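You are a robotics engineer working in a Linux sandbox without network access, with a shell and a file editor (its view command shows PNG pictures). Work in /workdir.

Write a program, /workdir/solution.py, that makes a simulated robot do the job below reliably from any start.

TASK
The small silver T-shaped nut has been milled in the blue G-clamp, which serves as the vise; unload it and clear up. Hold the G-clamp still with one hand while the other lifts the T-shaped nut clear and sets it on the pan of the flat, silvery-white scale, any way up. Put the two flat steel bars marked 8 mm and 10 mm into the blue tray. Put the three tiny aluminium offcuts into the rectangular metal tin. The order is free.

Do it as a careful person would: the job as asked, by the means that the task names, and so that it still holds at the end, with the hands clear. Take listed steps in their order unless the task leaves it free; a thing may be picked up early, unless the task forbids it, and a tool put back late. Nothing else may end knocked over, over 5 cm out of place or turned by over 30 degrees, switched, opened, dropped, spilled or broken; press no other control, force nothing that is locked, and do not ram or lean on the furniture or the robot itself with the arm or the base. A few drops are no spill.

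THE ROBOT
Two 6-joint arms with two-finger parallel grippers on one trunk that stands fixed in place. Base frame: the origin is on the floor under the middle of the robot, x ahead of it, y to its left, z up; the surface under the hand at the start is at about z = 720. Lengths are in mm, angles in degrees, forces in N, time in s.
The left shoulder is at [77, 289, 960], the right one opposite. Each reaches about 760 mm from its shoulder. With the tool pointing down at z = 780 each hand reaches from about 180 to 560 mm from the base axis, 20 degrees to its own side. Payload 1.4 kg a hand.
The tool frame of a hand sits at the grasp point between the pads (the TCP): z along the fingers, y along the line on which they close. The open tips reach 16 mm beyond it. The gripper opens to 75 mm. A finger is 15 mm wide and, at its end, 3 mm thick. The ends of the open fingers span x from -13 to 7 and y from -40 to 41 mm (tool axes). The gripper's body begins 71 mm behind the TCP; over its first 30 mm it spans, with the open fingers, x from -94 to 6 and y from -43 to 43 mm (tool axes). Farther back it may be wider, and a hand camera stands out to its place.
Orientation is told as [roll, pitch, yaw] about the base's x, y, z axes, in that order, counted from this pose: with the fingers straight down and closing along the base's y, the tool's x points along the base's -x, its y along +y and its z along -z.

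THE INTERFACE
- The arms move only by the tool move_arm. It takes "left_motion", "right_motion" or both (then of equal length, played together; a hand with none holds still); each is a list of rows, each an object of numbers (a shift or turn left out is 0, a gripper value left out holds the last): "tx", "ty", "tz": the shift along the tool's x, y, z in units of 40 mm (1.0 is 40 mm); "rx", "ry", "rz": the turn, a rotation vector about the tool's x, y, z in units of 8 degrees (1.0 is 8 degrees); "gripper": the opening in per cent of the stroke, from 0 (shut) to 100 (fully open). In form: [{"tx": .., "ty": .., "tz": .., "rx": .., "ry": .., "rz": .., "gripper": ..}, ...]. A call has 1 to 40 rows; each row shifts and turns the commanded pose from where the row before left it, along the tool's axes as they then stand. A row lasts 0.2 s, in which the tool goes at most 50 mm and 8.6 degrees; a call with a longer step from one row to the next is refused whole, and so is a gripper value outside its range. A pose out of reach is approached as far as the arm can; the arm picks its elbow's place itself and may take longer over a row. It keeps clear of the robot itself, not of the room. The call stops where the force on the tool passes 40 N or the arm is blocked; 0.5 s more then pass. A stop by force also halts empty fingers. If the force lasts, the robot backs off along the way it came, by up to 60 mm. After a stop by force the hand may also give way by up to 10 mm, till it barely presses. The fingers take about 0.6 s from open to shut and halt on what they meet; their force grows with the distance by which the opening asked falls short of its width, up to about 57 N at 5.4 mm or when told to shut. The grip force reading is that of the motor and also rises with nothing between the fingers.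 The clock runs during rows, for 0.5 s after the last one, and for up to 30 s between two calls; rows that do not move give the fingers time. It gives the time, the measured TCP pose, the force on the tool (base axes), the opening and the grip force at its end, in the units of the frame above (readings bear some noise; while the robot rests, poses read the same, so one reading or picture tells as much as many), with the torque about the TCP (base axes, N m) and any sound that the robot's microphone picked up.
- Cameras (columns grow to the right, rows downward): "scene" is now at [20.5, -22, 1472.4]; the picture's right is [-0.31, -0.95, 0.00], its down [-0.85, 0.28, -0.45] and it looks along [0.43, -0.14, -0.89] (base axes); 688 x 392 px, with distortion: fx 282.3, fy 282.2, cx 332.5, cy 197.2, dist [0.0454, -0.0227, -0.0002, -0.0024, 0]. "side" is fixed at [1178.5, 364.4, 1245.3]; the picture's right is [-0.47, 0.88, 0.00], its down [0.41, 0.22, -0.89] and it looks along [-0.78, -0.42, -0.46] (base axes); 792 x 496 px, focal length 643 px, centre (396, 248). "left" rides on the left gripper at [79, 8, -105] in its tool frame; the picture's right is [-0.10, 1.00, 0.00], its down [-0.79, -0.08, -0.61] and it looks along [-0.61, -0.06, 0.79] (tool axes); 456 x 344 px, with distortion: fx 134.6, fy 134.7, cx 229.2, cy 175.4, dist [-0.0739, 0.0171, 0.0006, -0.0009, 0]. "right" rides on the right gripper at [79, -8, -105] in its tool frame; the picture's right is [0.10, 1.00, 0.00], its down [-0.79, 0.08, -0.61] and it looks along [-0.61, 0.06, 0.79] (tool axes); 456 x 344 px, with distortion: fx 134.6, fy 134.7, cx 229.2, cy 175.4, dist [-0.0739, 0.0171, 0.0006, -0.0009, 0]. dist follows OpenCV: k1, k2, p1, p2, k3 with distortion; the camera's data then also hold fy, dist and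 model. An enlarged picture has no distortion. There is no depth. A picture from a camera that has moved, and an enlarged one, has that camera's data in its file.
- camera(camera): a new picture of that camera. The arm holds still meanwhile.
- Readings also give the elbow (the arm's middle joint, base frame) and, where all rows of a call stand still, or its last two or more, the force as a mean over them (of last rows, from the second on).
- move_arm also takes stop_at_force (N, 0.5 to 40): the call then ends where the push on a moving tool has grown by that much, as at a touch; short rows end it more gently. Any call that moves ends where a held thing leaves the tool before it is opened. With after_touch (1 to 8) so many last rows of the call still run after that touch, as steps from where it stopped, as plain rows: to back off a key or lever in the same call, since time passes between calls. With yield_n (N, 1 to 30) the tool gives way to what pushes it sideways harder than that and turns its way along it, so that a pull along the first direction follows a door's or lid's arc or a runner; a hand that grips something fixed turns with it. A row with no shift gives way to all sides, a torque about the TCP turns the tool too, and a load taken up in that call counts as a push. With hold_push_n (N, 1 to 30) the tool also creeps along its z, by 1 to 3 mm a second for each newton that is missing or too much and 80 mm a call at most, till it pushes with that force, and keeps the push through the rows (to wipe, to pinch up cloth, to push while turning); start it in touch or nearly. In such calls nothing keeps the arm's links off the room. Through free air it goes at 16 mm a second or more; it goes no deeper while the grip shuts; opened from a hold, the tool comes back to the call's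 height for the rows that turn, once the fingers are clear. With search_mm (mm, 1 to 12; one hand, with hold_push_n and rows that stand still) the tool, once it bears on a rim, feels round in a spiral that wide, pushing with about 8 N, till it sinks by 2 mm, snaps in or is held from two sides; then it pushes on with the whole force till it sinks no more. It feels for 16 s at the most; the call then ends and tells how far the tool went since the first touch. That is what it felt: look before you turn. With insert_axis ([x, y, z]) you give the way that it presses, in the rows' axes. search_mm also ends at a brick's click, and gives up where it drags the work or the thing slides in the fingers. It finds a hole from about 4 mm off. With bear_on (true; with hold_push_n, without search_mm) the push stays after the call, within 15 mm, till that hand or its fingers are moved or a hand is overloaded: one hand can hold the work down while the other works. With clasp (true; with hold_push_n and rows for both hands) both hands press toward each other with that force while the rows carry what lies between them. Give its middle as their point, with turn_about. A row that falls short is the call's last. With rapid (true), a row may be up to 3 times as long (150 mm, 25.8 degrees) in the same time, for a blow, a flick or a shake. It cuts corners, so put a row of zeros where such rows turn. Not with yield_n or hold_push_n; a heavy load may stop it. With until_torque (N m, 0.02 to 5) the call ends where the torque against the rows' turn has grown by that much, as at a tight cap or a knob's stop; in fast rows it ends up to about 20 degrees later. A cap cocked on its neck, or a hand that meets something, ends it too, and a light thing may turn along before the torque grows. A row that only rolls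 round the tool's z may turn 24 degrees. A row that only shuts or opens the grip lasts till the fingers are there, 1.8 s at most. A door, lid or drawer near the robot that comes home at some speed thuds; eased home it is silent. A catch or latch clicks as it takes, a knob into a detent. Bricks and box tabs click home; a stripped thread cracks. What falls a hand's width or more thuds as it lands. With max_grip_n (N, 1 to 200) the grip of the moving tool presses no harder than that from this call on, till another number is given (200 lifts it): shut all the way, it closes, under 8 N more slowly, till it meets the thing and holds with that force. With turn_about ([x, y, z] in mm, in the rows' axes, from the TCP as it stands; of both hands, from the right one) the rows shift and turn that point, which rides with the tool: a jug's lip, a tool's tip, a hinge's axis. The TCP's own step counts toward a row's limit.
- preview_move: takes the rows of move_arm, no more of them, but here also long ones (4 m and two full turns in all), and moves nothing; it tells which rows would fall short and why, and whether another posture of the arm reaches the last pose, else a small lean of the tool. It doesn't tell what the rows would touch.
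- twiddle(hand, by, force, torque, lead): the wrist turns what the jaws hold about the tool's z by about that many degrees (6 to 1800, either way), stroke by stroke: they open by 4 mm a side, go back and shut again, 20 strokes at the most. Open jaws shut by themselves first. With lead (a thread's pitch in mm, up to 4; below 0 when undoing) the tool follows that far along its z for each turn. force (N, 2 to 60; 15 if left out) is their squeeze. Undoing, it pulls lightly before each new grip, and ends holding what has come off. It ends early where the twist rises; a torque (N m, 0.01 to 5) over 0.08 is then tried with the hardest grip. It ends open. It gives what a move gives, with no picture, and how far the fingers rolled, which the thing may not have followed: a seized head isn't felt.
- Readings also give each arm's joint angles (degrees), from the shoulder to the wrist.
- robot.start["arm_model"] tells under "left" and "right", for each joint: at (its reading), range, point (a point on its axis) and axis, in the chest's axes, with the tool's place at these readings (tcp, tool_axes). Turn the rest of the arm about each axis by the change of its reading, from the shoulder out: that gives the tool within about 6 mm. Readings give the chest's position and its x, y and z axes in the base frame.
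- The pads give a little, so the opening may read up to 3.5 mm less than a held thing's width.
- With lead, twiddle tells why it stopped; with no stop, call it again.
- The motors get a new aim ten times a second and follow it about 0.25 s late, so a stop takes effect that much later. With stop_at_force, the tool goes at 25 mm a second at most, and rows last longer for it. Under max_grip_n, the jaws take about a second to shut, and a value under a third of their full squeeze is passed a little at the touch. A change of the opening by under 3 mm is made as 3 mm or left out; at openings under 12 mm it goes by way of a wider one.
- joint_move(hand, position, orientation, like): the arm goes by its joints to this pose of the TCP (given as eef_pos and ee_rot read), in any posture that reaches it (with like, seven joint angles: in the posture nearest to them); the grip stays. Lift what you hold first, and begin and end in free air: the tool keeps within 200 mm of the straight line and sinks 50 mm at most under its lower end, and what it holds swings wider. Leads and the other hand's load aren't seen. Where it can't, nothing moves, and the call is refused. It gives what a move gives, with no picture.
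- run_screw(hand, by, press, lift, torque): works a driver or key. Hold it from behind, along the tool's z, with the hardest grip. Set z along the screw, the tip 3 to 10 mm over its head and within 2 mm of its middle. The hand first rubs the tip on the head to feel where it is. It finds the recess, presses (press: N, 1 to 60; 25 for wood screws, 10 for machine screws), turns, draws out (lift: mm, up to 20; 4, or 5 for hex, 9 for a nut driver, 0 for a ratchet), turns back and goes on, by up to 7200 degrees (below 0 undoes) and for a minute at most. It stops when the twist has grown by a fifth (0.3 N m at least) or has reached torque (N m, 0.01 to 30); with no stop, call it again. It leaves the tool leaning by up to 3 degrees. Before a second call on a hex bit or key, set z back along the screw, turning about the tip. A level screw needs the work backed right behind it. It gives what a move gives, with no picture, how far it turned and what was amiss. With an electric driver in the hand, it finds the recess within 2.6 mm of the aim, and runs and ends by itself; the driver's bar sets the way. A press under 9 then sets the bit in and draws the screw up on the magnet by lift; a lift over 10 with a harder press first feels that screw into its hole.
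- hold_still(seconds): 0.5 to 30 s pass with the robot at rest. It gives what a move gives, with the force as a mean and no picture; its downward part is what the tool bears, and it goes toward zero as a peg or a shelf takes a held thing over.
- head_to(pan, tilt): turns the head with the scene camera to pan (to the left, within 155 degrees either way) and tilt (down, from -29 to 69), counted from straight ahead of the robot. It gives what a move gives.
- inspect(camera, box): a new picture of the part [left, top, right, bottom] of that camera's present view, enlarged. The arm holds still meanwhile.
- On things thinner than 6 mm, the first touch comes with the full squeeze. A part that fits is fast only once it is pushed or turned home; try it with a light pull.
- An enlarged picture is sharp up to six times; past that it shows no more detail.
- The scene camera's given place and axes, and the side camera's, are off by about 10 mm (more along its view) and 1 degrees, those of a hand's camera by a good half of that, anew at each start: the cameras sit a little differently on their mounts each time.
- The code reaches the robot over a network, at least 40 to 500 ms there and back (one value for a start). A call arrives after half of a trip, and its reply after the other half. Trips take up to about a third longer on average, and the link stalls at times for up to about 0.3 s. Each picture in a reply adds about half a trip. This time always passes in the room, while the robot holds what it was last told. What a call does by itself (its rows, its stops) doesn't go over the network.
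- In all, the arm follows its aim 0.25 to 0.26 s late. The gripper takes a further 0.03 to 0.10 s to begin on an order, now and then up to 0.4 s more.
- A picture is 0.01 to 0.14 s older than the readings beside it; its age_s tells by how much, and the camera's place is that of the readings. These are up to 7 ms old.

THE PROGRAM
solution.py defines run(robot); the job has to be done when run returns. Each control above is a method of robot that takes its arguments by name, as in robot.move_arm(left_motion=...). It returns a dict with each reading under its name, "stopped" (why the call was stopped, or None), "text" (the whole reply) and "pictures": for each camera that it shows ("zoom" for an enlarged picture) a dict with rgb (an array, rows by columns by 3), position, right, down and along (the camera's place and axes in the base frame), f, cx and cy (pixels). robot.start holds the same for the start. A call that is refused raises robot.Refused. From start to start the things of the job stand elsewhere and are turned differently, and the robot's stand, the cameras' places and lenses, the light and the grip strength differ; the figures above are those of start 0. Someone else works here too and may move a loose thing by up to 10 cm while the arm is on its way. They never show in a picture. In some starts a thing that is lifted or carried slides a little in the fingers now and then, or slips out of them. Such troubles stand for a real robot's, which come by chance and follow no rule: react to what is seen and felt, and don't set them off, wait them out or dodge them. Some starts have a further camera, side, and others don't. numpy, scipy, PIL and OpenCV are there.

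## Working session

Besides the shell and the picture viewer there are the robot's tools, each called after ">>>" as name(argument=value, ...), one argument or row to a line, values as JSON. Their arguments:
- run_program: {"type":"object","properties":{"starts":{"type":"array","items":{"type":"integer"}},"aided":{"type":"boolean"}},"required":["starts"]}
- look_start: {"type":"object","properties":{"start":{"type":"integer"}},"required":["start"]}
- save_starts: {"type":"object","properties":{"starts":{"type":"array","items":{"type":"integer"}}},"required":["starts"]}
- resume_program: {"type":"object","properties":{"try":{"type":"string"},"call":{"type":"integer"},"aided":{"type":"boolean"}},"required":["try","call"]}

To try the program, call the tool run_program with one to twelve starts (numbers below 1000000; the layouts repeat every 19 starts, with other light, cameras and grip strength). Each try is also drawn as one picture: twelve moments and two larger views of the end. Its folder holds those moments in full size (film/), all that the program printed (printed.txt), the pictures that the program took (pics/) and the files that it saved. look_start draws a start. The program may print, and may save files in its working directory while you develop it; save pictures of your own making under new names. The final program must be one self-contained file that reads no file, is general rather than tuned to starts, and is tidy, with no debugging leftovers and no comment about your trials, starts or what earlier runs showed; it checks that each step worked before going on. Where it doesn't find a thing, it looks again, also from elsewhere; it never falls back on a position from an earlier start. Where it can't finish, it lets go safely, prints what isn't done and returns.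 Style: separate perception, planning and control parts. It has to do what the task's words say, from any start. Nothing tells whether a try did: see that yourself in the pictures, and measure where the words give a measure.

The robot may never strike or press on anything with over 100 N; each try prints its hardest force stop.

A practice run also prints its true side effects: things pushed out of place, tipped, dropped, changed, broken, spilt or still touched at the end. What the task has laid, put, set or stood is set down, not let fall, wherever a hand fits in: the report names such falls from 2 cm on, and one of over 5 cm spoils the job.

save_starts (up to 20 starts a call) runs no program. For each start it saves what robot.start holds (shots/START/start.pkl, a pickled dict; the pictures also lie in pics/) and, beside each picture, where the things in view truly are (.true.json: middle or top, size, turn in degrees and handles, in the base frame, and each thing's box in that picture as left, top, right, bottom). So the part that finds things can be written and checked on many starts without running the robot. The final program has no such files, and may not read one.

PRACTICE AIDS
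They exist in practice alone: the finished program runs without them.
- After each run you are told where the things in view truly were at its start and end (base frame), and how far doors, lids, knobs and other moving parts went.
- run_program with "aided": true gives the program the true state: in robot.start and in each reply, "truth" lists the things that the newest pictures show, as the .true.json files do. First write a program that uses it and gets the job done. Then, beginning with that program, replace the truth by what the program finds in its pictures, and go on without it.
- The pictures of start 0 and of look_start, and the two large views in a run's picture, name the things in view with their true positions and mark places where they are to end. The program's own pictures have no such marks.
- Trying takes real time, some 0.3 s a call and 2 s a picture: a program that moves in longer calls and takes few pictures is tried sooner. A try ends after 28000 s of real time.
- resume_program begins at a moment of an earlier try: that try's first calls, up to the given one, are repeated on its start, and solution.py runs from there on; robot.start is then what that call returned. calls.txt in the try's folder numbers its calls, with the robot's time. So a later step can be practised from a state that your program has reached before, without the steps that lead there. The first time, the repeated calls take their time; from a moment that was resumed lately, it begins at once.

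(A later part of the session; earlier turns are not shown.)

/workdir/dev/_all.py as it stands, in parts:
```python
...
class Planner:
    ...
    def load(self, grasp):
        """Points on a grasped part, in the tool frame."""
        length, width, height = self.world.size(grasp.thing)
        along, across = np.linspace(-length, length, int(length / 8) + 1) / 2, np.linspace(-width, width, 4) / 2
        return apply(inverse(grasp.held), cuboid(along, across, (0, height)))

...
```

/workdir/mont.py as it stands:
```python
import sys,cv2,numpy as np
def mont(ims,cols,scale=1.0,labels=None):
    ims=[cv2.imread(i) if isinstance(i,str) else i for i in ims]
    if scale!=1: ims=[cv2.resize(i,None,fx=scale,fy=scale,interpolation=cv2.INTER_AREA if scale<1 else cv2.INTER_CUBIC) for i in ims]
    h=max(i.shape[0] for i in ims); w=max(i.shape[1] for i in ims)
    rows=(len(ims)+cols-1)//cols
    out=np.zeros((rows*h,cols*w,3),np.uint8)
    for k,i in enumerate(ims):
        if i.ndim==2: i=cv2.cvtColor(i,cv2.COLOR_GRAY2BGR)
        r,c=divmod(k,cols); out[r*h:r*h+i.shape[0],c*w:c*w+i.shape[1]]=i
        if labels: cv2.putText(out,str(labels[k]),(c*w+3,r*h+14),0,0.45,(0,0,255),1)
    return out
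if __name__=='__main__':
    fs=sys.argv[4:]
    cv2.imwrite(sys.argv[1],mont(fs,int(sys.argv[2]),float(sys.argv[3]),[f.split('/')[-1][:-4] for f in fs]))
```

```bash
cd /workdir && cp dev/sol_v4.py solution.py; grep "observe\|TAKE\|SET\|PRINT\|tips\|elsewhere" runs/035_start5012/dbg.txt | cut -c1-230 | head -60
```

```text
[4 1s] tips left True
[7 9s] tips right True
[27 34s] observe right scale 0.93/272(0.8 3.6 -1°) tray 0.98/261(2.3 5.3 -1°) clamp 0.65/230(5.7 3.4 -1°) nut 0.59/84(5.8 3.7 -1°) bar 0.80/64(3.4 2.9 -1°) offcut 0.91/25(6.8 4.8 -1°) offcut 0.76/22(7.3 4.7 -1°)
[30 40s] observe right scale 0.93/87(1.1 3.1 -0°) tray 0.97/271(2.0 4.5 -1°) clamp 0.72/195(4.6 3.1 -0°) tin 0.78/51(5.5 9.1 -1°) bar 0.68/164(2.9 2.8 -1°) bar 0.77/34(3.9 5.3 0°) offcut 0.98/14(5.4 4.5 -0°) offcut 0.79/8(5.9 4.6 
[33 45s] observe right scale 0.97/36(0.7 2.7 -1°) tray 0.93/255(1.8 4.0 -1°) clamp 0.67/353(4.3 2.4 -0°) tin 0.55/10(5.5 8.3 -1°) nut 0.56/73(4.7 2.9 -0°) bar 0.88/124(2.7 2.2 -1°) bar 0.65/132(3.8 4.4 -0°) offcut 0.83/65(5.3 3.8 
[38 60s] observe left scale 1.00/11 tray 0.97/90(-1.5 4.2 -0°) clamp 0.71/219(0.9 2.9 -0°) tin 0.79/120(1.2 8.4 -1°) bar 0.13/4(-0.6 2.8 -1°) bar 0.97/177(-0.0 4.5 0°) offcut 0.77/63(1.4 4.3 -0°) offcut 0.84/66(1.8 4.2 -1°)
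[41 66s] observe left tray 0.84/12(-1.2 3.6 -0°) clamp 0.53/79(0.0 2.9 -0°) tin 0.93/259(-1.6 7.2 -0°) nut 0.46/28(0.3 3.7 0°) bar 0.76/12(-0.8 3.1 -0°) bar 0.75/68(-1.5 3.6 0°) offcut 0.77/27(-0.1 4.3 -0°) offcut 0.92/14(0.2 4.5 
[44 72s] observe left scale 0.99/111(-1.3 2.4 -0°) tray 0.99/275(-1.7 3.2 -0°) clamp 0.75/325(-0.3 2.4 -0°) nut 0.63/68(-0.0 3.2 -0°) bar 0.95/108(-1.2 2.6 -0°) bar 0.66/118(-1.6 3.2 0°) offcut 0.72/23(2.0 5.3 -1°) offcut 0.84/89(
[44 72s] TAKE offcut left c0.1 l-26 r0 s1 m-5 o46 w22
[49 80s] observe left offcut 0.93/96(2.8 6.6 0°)
[51 82s] observe left offcut 0.89/50(3.0 6.8 0°)
[56 91s] SET tin c0.0 [0. 0. 5.]
[58 96s] observe left clamp 0.51/156(0.4 2.9 -0°) tin 0.94/118(-1.2 7.4 -1°) nut 0.56/43(0.8 3.8 0°) bar 0.55/38(-0.3 3.2 -0°) bar 0.92/96(-1.2 3.7 0°) offcut 0.87/26(0.3 4.4 0°) offcut 0.92/21(0.7 4.6 -0°)
[68 110s] observe left clamp 0.63/149(0.3 2.9 -0°) tin 0.95/231(-1.3 7.2 -1°) nut 0.65/49(0.7 3.8 0°) bar 0.69/41(-0.5 3.2 -0°) bar 0.96/73(-1.3 3.7 0°) offcut 0.82/30(0.2 4.4 0°) offcut 0.88/24(0.5 4.5 -0°)
[68 110s] TAKE offcut left c0.0 l-17 r0 s-1 m51 o49 w25
[71 116s] observe left tray 1.00/17(-1.5 3.5 -0°) clamp 0.69/286(0.1 2.8 -0°) nut 0.65/183(0.3 3.5 -0°) bar 0.90/66(-0.8 3.0 -0°) offcut 0.95/96(0.0 4.2 -0°) offcut 0.86/107(0.3 4.4 -0°)
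[73 119s] observe left clamp 0.78/101(0.2 2.9 -0°) nut 0.71/85(0.3 3.6 -0°) bar 0.82/82(-0.7 3.1 -0°) offcut 0.94/50(0.2 4.3 -0°) offcut 0.85/58(0.4 4.5 0°)
[78 127s] SET tin c0.3 [-41.   1.   5.]
[80 132s] observe left tin 0.84/87(-1.0 7.6 -1°) bar 0.87/64(-1.3 4.1 0°) offcut 0.52/16(-0.0 7.1 0°)
[88 142s] observe left tin 0.76/165(-1.9 8.4 -1°) bar 0.93/52(-1.2 4.0 0°) offcut 0.86/107(-0.8 7.0 1°)
[88 142s] TAKE offcut left c0.0 l-20 r0 s1 m26 o45 w21
[91 148s] observe left clamp 0.94/182(0.1 3.5 -0°) nut 0.72/116(0.4 4.2 -0°) offcut 0.93/95(0.3 5.0 0°)
[93 151s] observe left clamp 0.97/96(0.1 3.5 -0°) offcut 0.92/52(0.3 5.0 0°)
[98 160s] SET tin c0.4 [39. -1.  5.]
[100 164s] observe left tin 0.93/81(-2.3 8.7 -0°) offcut 0.77/57(-1.3 7.3 1°) offcut 0.94/47(-2.2 6.1 0°)
[108 174s] observe left tin 0.93/140(-2.3 8.7 -0°) offcut 0.92/126(-1.4 7.3 1°) offcut 0.98/48(-2.2 6.1 0°)
[108 174s] TAKE bar left c0.3 l-30 r0 s-1 m-1 o59 w34
[111 181s] observe left scale 0.84/76(-0.7 2.4 -0°) tray 0.99/92(-1.3 3.4 -0°) clamp 0.97/58(0.1 3.1 -0°) nut 0.87/135(0.4 3.7 -0°) bar 0.81/192(-0.4 3.2 -0°)
[113 184s] observe left scale 0.84/25(-0.6 2.1 0°) tray 0.98/43(-1.4 3.1 -0°) clamp 0.93/14(0.0 2.9 -0°) nut 0.82/98(0.3 3.5 -0°) bar 0.85/96(-0.4 3.0 -0°)
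[118 192s] SET tray c0.0 [35.  1.  5.]
[120 195s] observe left scale 0.01/22(-0.6 2.1 0°) tray 0.07/119(-1.4 3.1 -0°) clamp 0.00/4(0.0 2.9 -0°)
[120 195s] elsewhere scale False
[120 195s] PRINT Setback: the tray is not where it was.
[124 200s] observe left clamp 0.77/44(0.1 2.9 -0°) scale 0.95/101(-0.5 2.1 0°)
[124 200s] SET tray c0.0 [35.  2.  5.]
[126 204s] observe left clamp 0.75/4(0.1 2.9 -0°) scale 0.99/26(-0.5 2.0 -0°) tray 0.98/118(-1.2 2.6 0°)
[134 214s] observe left scale 0.95/97(-0.6 2.0 0°) tray 0.95/227(-1.6 2.6 -0°)
[134 214s] TAKE bar left c0.0 l-20 r0 s0 m43 o59 w35
[137 221s] observe left clamp 0.77/228(0.2 2.8 -0°) tin 0.60/10(-2.8 8.1 -0°) nut 0.65/56(0.4 3.5 -0°) bar 0.90/194(-1.8 3.6 0°) tray 0.90/49(-1.3 2.7 -0°) bar 0.82/8(-2.0 3.4 -1°)
[139 224s] observe left clamp 0.60/108(0.1 2.8 -0°) tin 0.25/4(-3.0 8.0 -0°) nut 0.78/82(0.3 3.5 -0°) bar 0.82/100(-1.9 3.5 0°)
[144 233s] SET tray c0.1 [-33.  -0.   5.]
[146 236s] observe left clamp 0.87/15(0.1 2.9 -0°) scale 0.90/28(-0.4 2.1 0°) tray 0.96/119(-1.3 2.8 -0°) bar 0.85/87(-2.0 3.4 -0°)
[154 246s] observe left scale 0.80/83(-0.2 2.0 0°) tray 0.96/237(-1.1 3.0 -0°) bar 0.78/242(-1.9 3.4 -0°)
[154 246s] TAKE clamp left c15.5 l-46 r20 s-12 m32 o40 w21
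[157 278s] observe left clamp 0.78/374(-0.0 3.0 0°) nut 0.70/169(0.1 3.7 -0°) scale 0.39/65(-0.3 2.3 0°) tray 0.93/195(-1.2 3.2 -0°) bar 0.55/48(-1.9 3.6 -0°) bar 0.78/52(-2.3 1.7 -0°)
[159 280s] observe left clamp 0.72/197(0.0 2.8 0°) nut 0.77/100(0.1 3.5 -0°) scale 0.75/22(-0.5 2.2 0°) tray 0.86/83(-1.3 3.2 -0°) bar 0.17/8(-2.0 3.5 -0°) bar 0.42/5(-2.4 1.6 -0°)
[163 288s] TAKE nut right c3.5 l-26 r8 s7 m23 o49 w22
[166 297s] observe right clamp 0.88/274(2.0 5.1 0°) nut 0.82/235(0.9 5.3 0°)
[168 299s] observe right clamp 0.91/139(1.7 5.1 0°) nut 0.80/117(0.4 5.3 0°)
[173 308s] SET scale c0.0 [-0. 18. 19.]
[175 312s] observe right clamp 0.59/38(2.9 4.5 0°) scale 0.85/167(0.4 2.4 0°) tray 0.99/75(-0.9 3.1 0°) bar 0.86/90(-1.4 3.2 -0°) bar 0.88/23(-2.0 1.6 0°)
[183 322s] observe right clamp 0.76/12(3.0 4.2 0°) scale 0.89/224(0.3 2.5 0°) tray 0.98/63(-0.9 2.8 0°) bar 0.86/64(-1.4 3.0 -0°)
[189 342s] PRINT Done: 3 x offcut to the tin.
[189 342s] PRINT Done: 2 x bar to the tray.
[189 342s] PRINT Done: 1 x nut to the scale.
```

```bash
cd /workdir/runs/035_start5012 && python3 /workdir/mont.py /tmp/m.png 2 0.9 ob_120.jpg ob_126.jpg; sed -n '/^\[113 /,/^\[127 /p' dbg.txt | cut -c1-150; cd /workdir; python3 - <<'E'
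import pickle
L=pickle.load(open('runs/035_start5012/log.pkl','rb'))
for i in (118,119,120,125,126):
    n,k,r=L[i];print(i,n,r.get('time_s'),r.get('left_eef_pos'),r.get('left_ee_rot'),r.get('left_joint angles'),[(p['position'],p.get('age_s')) for p in (r.get('pictures') or {}).values()])
E
```

```text
[113 184s] observe left scale 0.84/25(-0.6 2.1 0°) tray 0.98/43(-1.4 3.1 -0°) clamp 0.93/14(0.0 2.9 -0°) nut 0.82/98(0.3 3.5 -0°) bar 0.85/96(-0.4 3.0
[114 186s]   step left to [551.  -73.6 755. ] err [ 0.5  0.4 -2. ] ang 0.2 open 59.1
[115 187s]   step left to [550.8 -73.8 746.8] err [-0.  -1.2 -6. ] ang 0.1 open 59.1
[116 189s]   step left to [550.9 -73.2 741. ] err [ 1.1 -0.1 -0.1] ang 0.0 open 59.1
[117 190s] grip left 0 -> 33.9 force 52.8
[118 192s]   step left to [551.9 -73.2 809.4] err [-11.5   9.6 -12. ] ang 3.5 open 33.9
[118 192s] SET tray c0.0 [35.  1.  5.]
[119 195s]  travel left to [ 441.6 -130.4  816.1] err [ -6.2   7.  -20. ] open 33.9
[120 195s] observe left scale 0.01/22(-0.6 2.1 0°) tray 0.07/119(-1.4 3.1 -0°) clamp 0.00/4(0.0 2.9 -0°)
[120 195s] elsewhere scale False
[120 195s] PRINT Setback: the tray is not where it was.
[121 197s]   step left to [ 438.  -124.1  809.5] err [ 1.5 -1.4  0.9] ang 0.1 open 33.9
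[121 197s] LOOK tray left [ 409. -136.]
[122 200s]  travel left to [362.5 -98.5 921.5] err [-0.4  0.7 -5.6] open 33.9
[124 200s] observe left clamp 0.77/44(0.1 2.9 -0°) scale 0.95/101(-0.5 2.1 0°)
[124 200s] admit left tray want 1 cands 0.93 -1.00 -5.15 -> [ 409. -137.](-1.1 2.5 -0°)
[124 200s] SET tray c0.0 [35.  2.  5.]
[125 204s]  travel left to [ 441.3 -130.6  816.1] err [ -4.1   7.5 -14.3] open 33.9
[126 204s] observe left clamp 0.75/4(0.1 2.9 -0°) scale 0.99/26(-0.5 2.0 -0°) tray 0.98/118(-1.2 2.6 0°)
[127 206s]   step left to [ 441.2 -130.4  789.1] err [-3.5  5.  -8.1] ang 1.8 open 33.9
118 move_arm 192.5 [546.1, -87.1, 812.4] [-1.3, -33.8, -43.8] [37.6, 73.3, 0.0, 30.2, 43.0, 85.2, -5.2] []
119 move_arm 195.1 [435.8, -149.9, 810.9] [0.2, -34.4, -65.6] [48.6, 58.8, 0.0, 59.2, 28.8, 80.7, -14.2] []
120 inspect None None None None [(array([392.2, -37. , 851.1]), 0.021)]
125 move_arm 204.1 [433.6, -148.7, 818.1] [0.5, -35.5, -64.0] [48.8, 56.2, 0.0, 62.9, 26.2, 81.7, -12.5] []
126 inspect None None None None [(array([385.9, -36.4, 855.9]), 0.035)]
```

View /tmp/m.png

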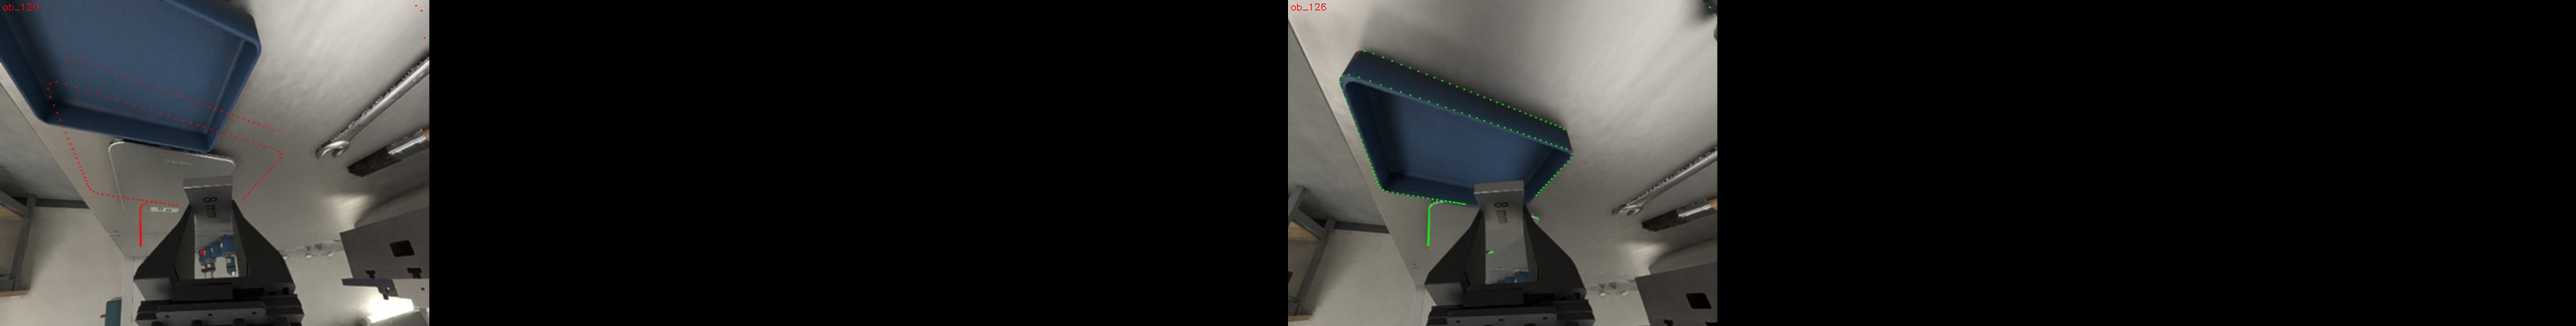

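```bash
cd /workdir && cmp solution.py dev/sol_v4.py && echo same && python3 -m py_compile solution.py && wc -l solution.py && grep -nE "open\(|truth|pickle|imwrite|imread|\.save\(|np\.load" solution.py; grep -nE "#" solution.py | head -80; ls runs/033 runs/034
```

```text
same
2216 solution.py
26:# ======================================================================================
27:# Geometry and models
28:# ======================================================================================
173:    # Sections of a finger from the tip on: z, its rear x and its thickness.
180:    # Balls (x, y, z, radius) that cover the carriage, the motor, the camera and its stalk.
202:# A solid block, or with a wall an open box; corner is the radius of its upright edges.
204:# A lying rod of oval section: radius is half its width, and rise half its height.
206:# Points along a part's edges, each with its direction, its faces' normals, its rod's radii and its line's number.
208:# The level rectangle of a holder on which parts may lie.
380:# Each small part in every way in which it can come to rest, the usual one first.
387:# Where each kind of part belongs: the spots in its holder, and how far it may be set off them.
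394:# ======================================================================================
395:# Perception
396:# ======================================================================================
398:# Edges are sorted into this many directions.
400:# The step by which slopes are worked out.
656:# A corrected belief with, for each part, the share of its edges that was found and how much of them was in view.
910:# A part supposed at a place, how like that part the pictures look, and the belief that would follow from it.
913:# How like a part something must look to be taken for it from afar and from close by, and to be worth a closer look.
1202:# ======================================================================================
1203:# Planning
1204:# ======================================================================================
1206:# A pose of a hand relative to a part, before and after the fingers have turned the part into line
1207:# with them, with the opening to come in with and the width to expect.
1209:# A pose of a hand relative to a holder at which a carried part stands on the holder's floor.
1211:# All that it takes to put one part away; hold is the other hand's grasp of the clamp, if one is needed.
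1213:# A pose at which shut fingers touch the top of a part, and the shift by which they are to draw it along.
1216:# The cost from which a choice is ruled out.
1218:# How high above the bench the fingertips travel, and the heights at which a straight lift is checked.
1221:# How far each finger draws back to let a part go.
1223:# The front, side and top of the beam on which the arms stand.
1607:# ======================================================================================
1608:# Control
1609:# ======================================================================================
1611:# The clamp is held lightly, since a full squeeze would twist it into line with the fingers.
1613:# The soft arm presses with some 5 to 10 N when it is sent this far below what it touches.
1858:# ======================================================================================
1859:# The job
1860:# ======================================================================================
1866:    # Turn, lean and distance of the hand for looks at one place from different sides.
1998:    # How often the job is taken up again, and after how many failures one kind of part is given up.ls: cannot access 'runs/033': No such file or directory
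ls: cannot access 'runs/034': No such file or directory
```

```bash
cd /workdir && ls; ls runs | tail -30
```

```text
__pycache__
dbg.txt
dev
lay.py
mont.py
pics
runs
shots
solution.py
src
src_v2
src_v3
src_v4
src_v5
start0
v
029_start4019
029_start4020
030_start4020
031_start4020
031_start4021
031_start4022
031_start4034
032_start4023
032_start4040
033_start4020
033_start5001
033_start5002
033_start5003
033_start5004
033_start5005
033_start5006
033_start5007
033_start5008
033_start5009
034_start5010
034_start5011
034_start5012
034_start5013
034_start5014
034_start5015
034_start5016
034_start5017
034_start5018
034_start5019
035_start5012
```

```bash
cd /workdir && cat src/*.py | cmp - solution.py && echo built_same; for d in runs/033_* runs/034_*; do echo "== $d"; cat $d/printed.txt | head -12; done
```

```text
built_same
== runs/033_start4020
Setback: the tin is not where it was.
Done: 3 x offcut to the tin.
Done: 2 x bar to the tray.
Done: 1 x nut to the scale.
== runs/033_start5001
Done: 3 x offcut to the tin.
Done: 2 x bar to the tray.
Done: 1 x nut to the scale.
== runs/033_start5002
Done: 3 x offcut to the tin.
Done: 2 x bar to the tray.
Done: 1 x nut to the scale.
== runs/033_start5003
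Done: 3 x offcut to the tin.
Done: 2 x bar to the tray.
Done: 1 x nut to the scale.
== runs/033_start5004
Done: 3 x offcut to the tin.
Done: 2 x bar to the tray.
Done: 1 x nut to the scale.
== runs/033_start5005
Done: 3 x offcut to the tin.
Done: 2 x bar to the tray.
Done: 1 x nut to the scale.
== runs/033_start5006
Done: 3 x offcut to the tin.
Done: 2 x bar to the tray.
Done: 1 x nut to the scale.
== runs/033_start5007
Done: 3 x offcut to the tin.
Done: 2 x bar to the tray.
Done: 1 x nut to the scale.
== runs/033_start5008
Done: 3 x offcut to the tin.
Done: 2 x bar to the tray.
Done: 1 x nut to the scale.
== runs/033_start5009
Setback: the tray is not where it was.
Done: 3 x offcut to the tin.
Done: 2 x bar to the tray.
Done: 1 x nut to the scale.
== runs/034_start5010
Done: 3 x offcut to the tin.
Done: 2 x bar to the tray.
Done: 1 x nut to the scale.
== runs/034_start5011
Done: 3 x offcut to the tin.
Done: 2 x bar to the tray.
Done: 1 x nut to the scale.
== runs/034_start5012
Setback: the offcut is not where it was.
Setback: the tray is not where it was.
Done: 3 x offcut to the tin.
Done: 2 x bar to the tray.
Done: 1 x nut to the scale.
== runs/034_start5013
Setback: the right arm stopped in row 6 (right hand): the held thing left the tool; the commanded pose is now the measured one.
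Done: 3 x offcut to the tin.
Done: 2 x bar to the tray.
Done: 1 x nut to the scale.
== runs/034_start5014
Done: 3 x offcut to the tin.
Done: 2 x bar to the tray.
Done: 1 x nut to the scale.
== runs/034_start5015
Setback: the right arm stopped in row 7 (right hand): the held thing left the tool; the commanded pose is now the measured one.
Done: 3 x offcut to the tin.
Done: 2 x bar to the tray.
Done: 1 x nut to the scale.
== runs/034_start5016
Done: 3 x offcut to the tin.
Done: 2 x bar to the tray.
Done: 1 x nut to the scale.
== runs/034_start5017
Done: 3 x offcut to the tin.
Done: 2 x bar to the tray.
Done: 1 x nut to the scale.
== runs/034_start5018
Done: 3 x offcut to the tin.
Done: 2 x bar to the tray.
Done: 1 x nut to the scale.
== runs/034_start5019
Done: 3 x offcut to the tin.
Done: 2 x bar to the tray.
Done: 1 x nut to the scale.
```

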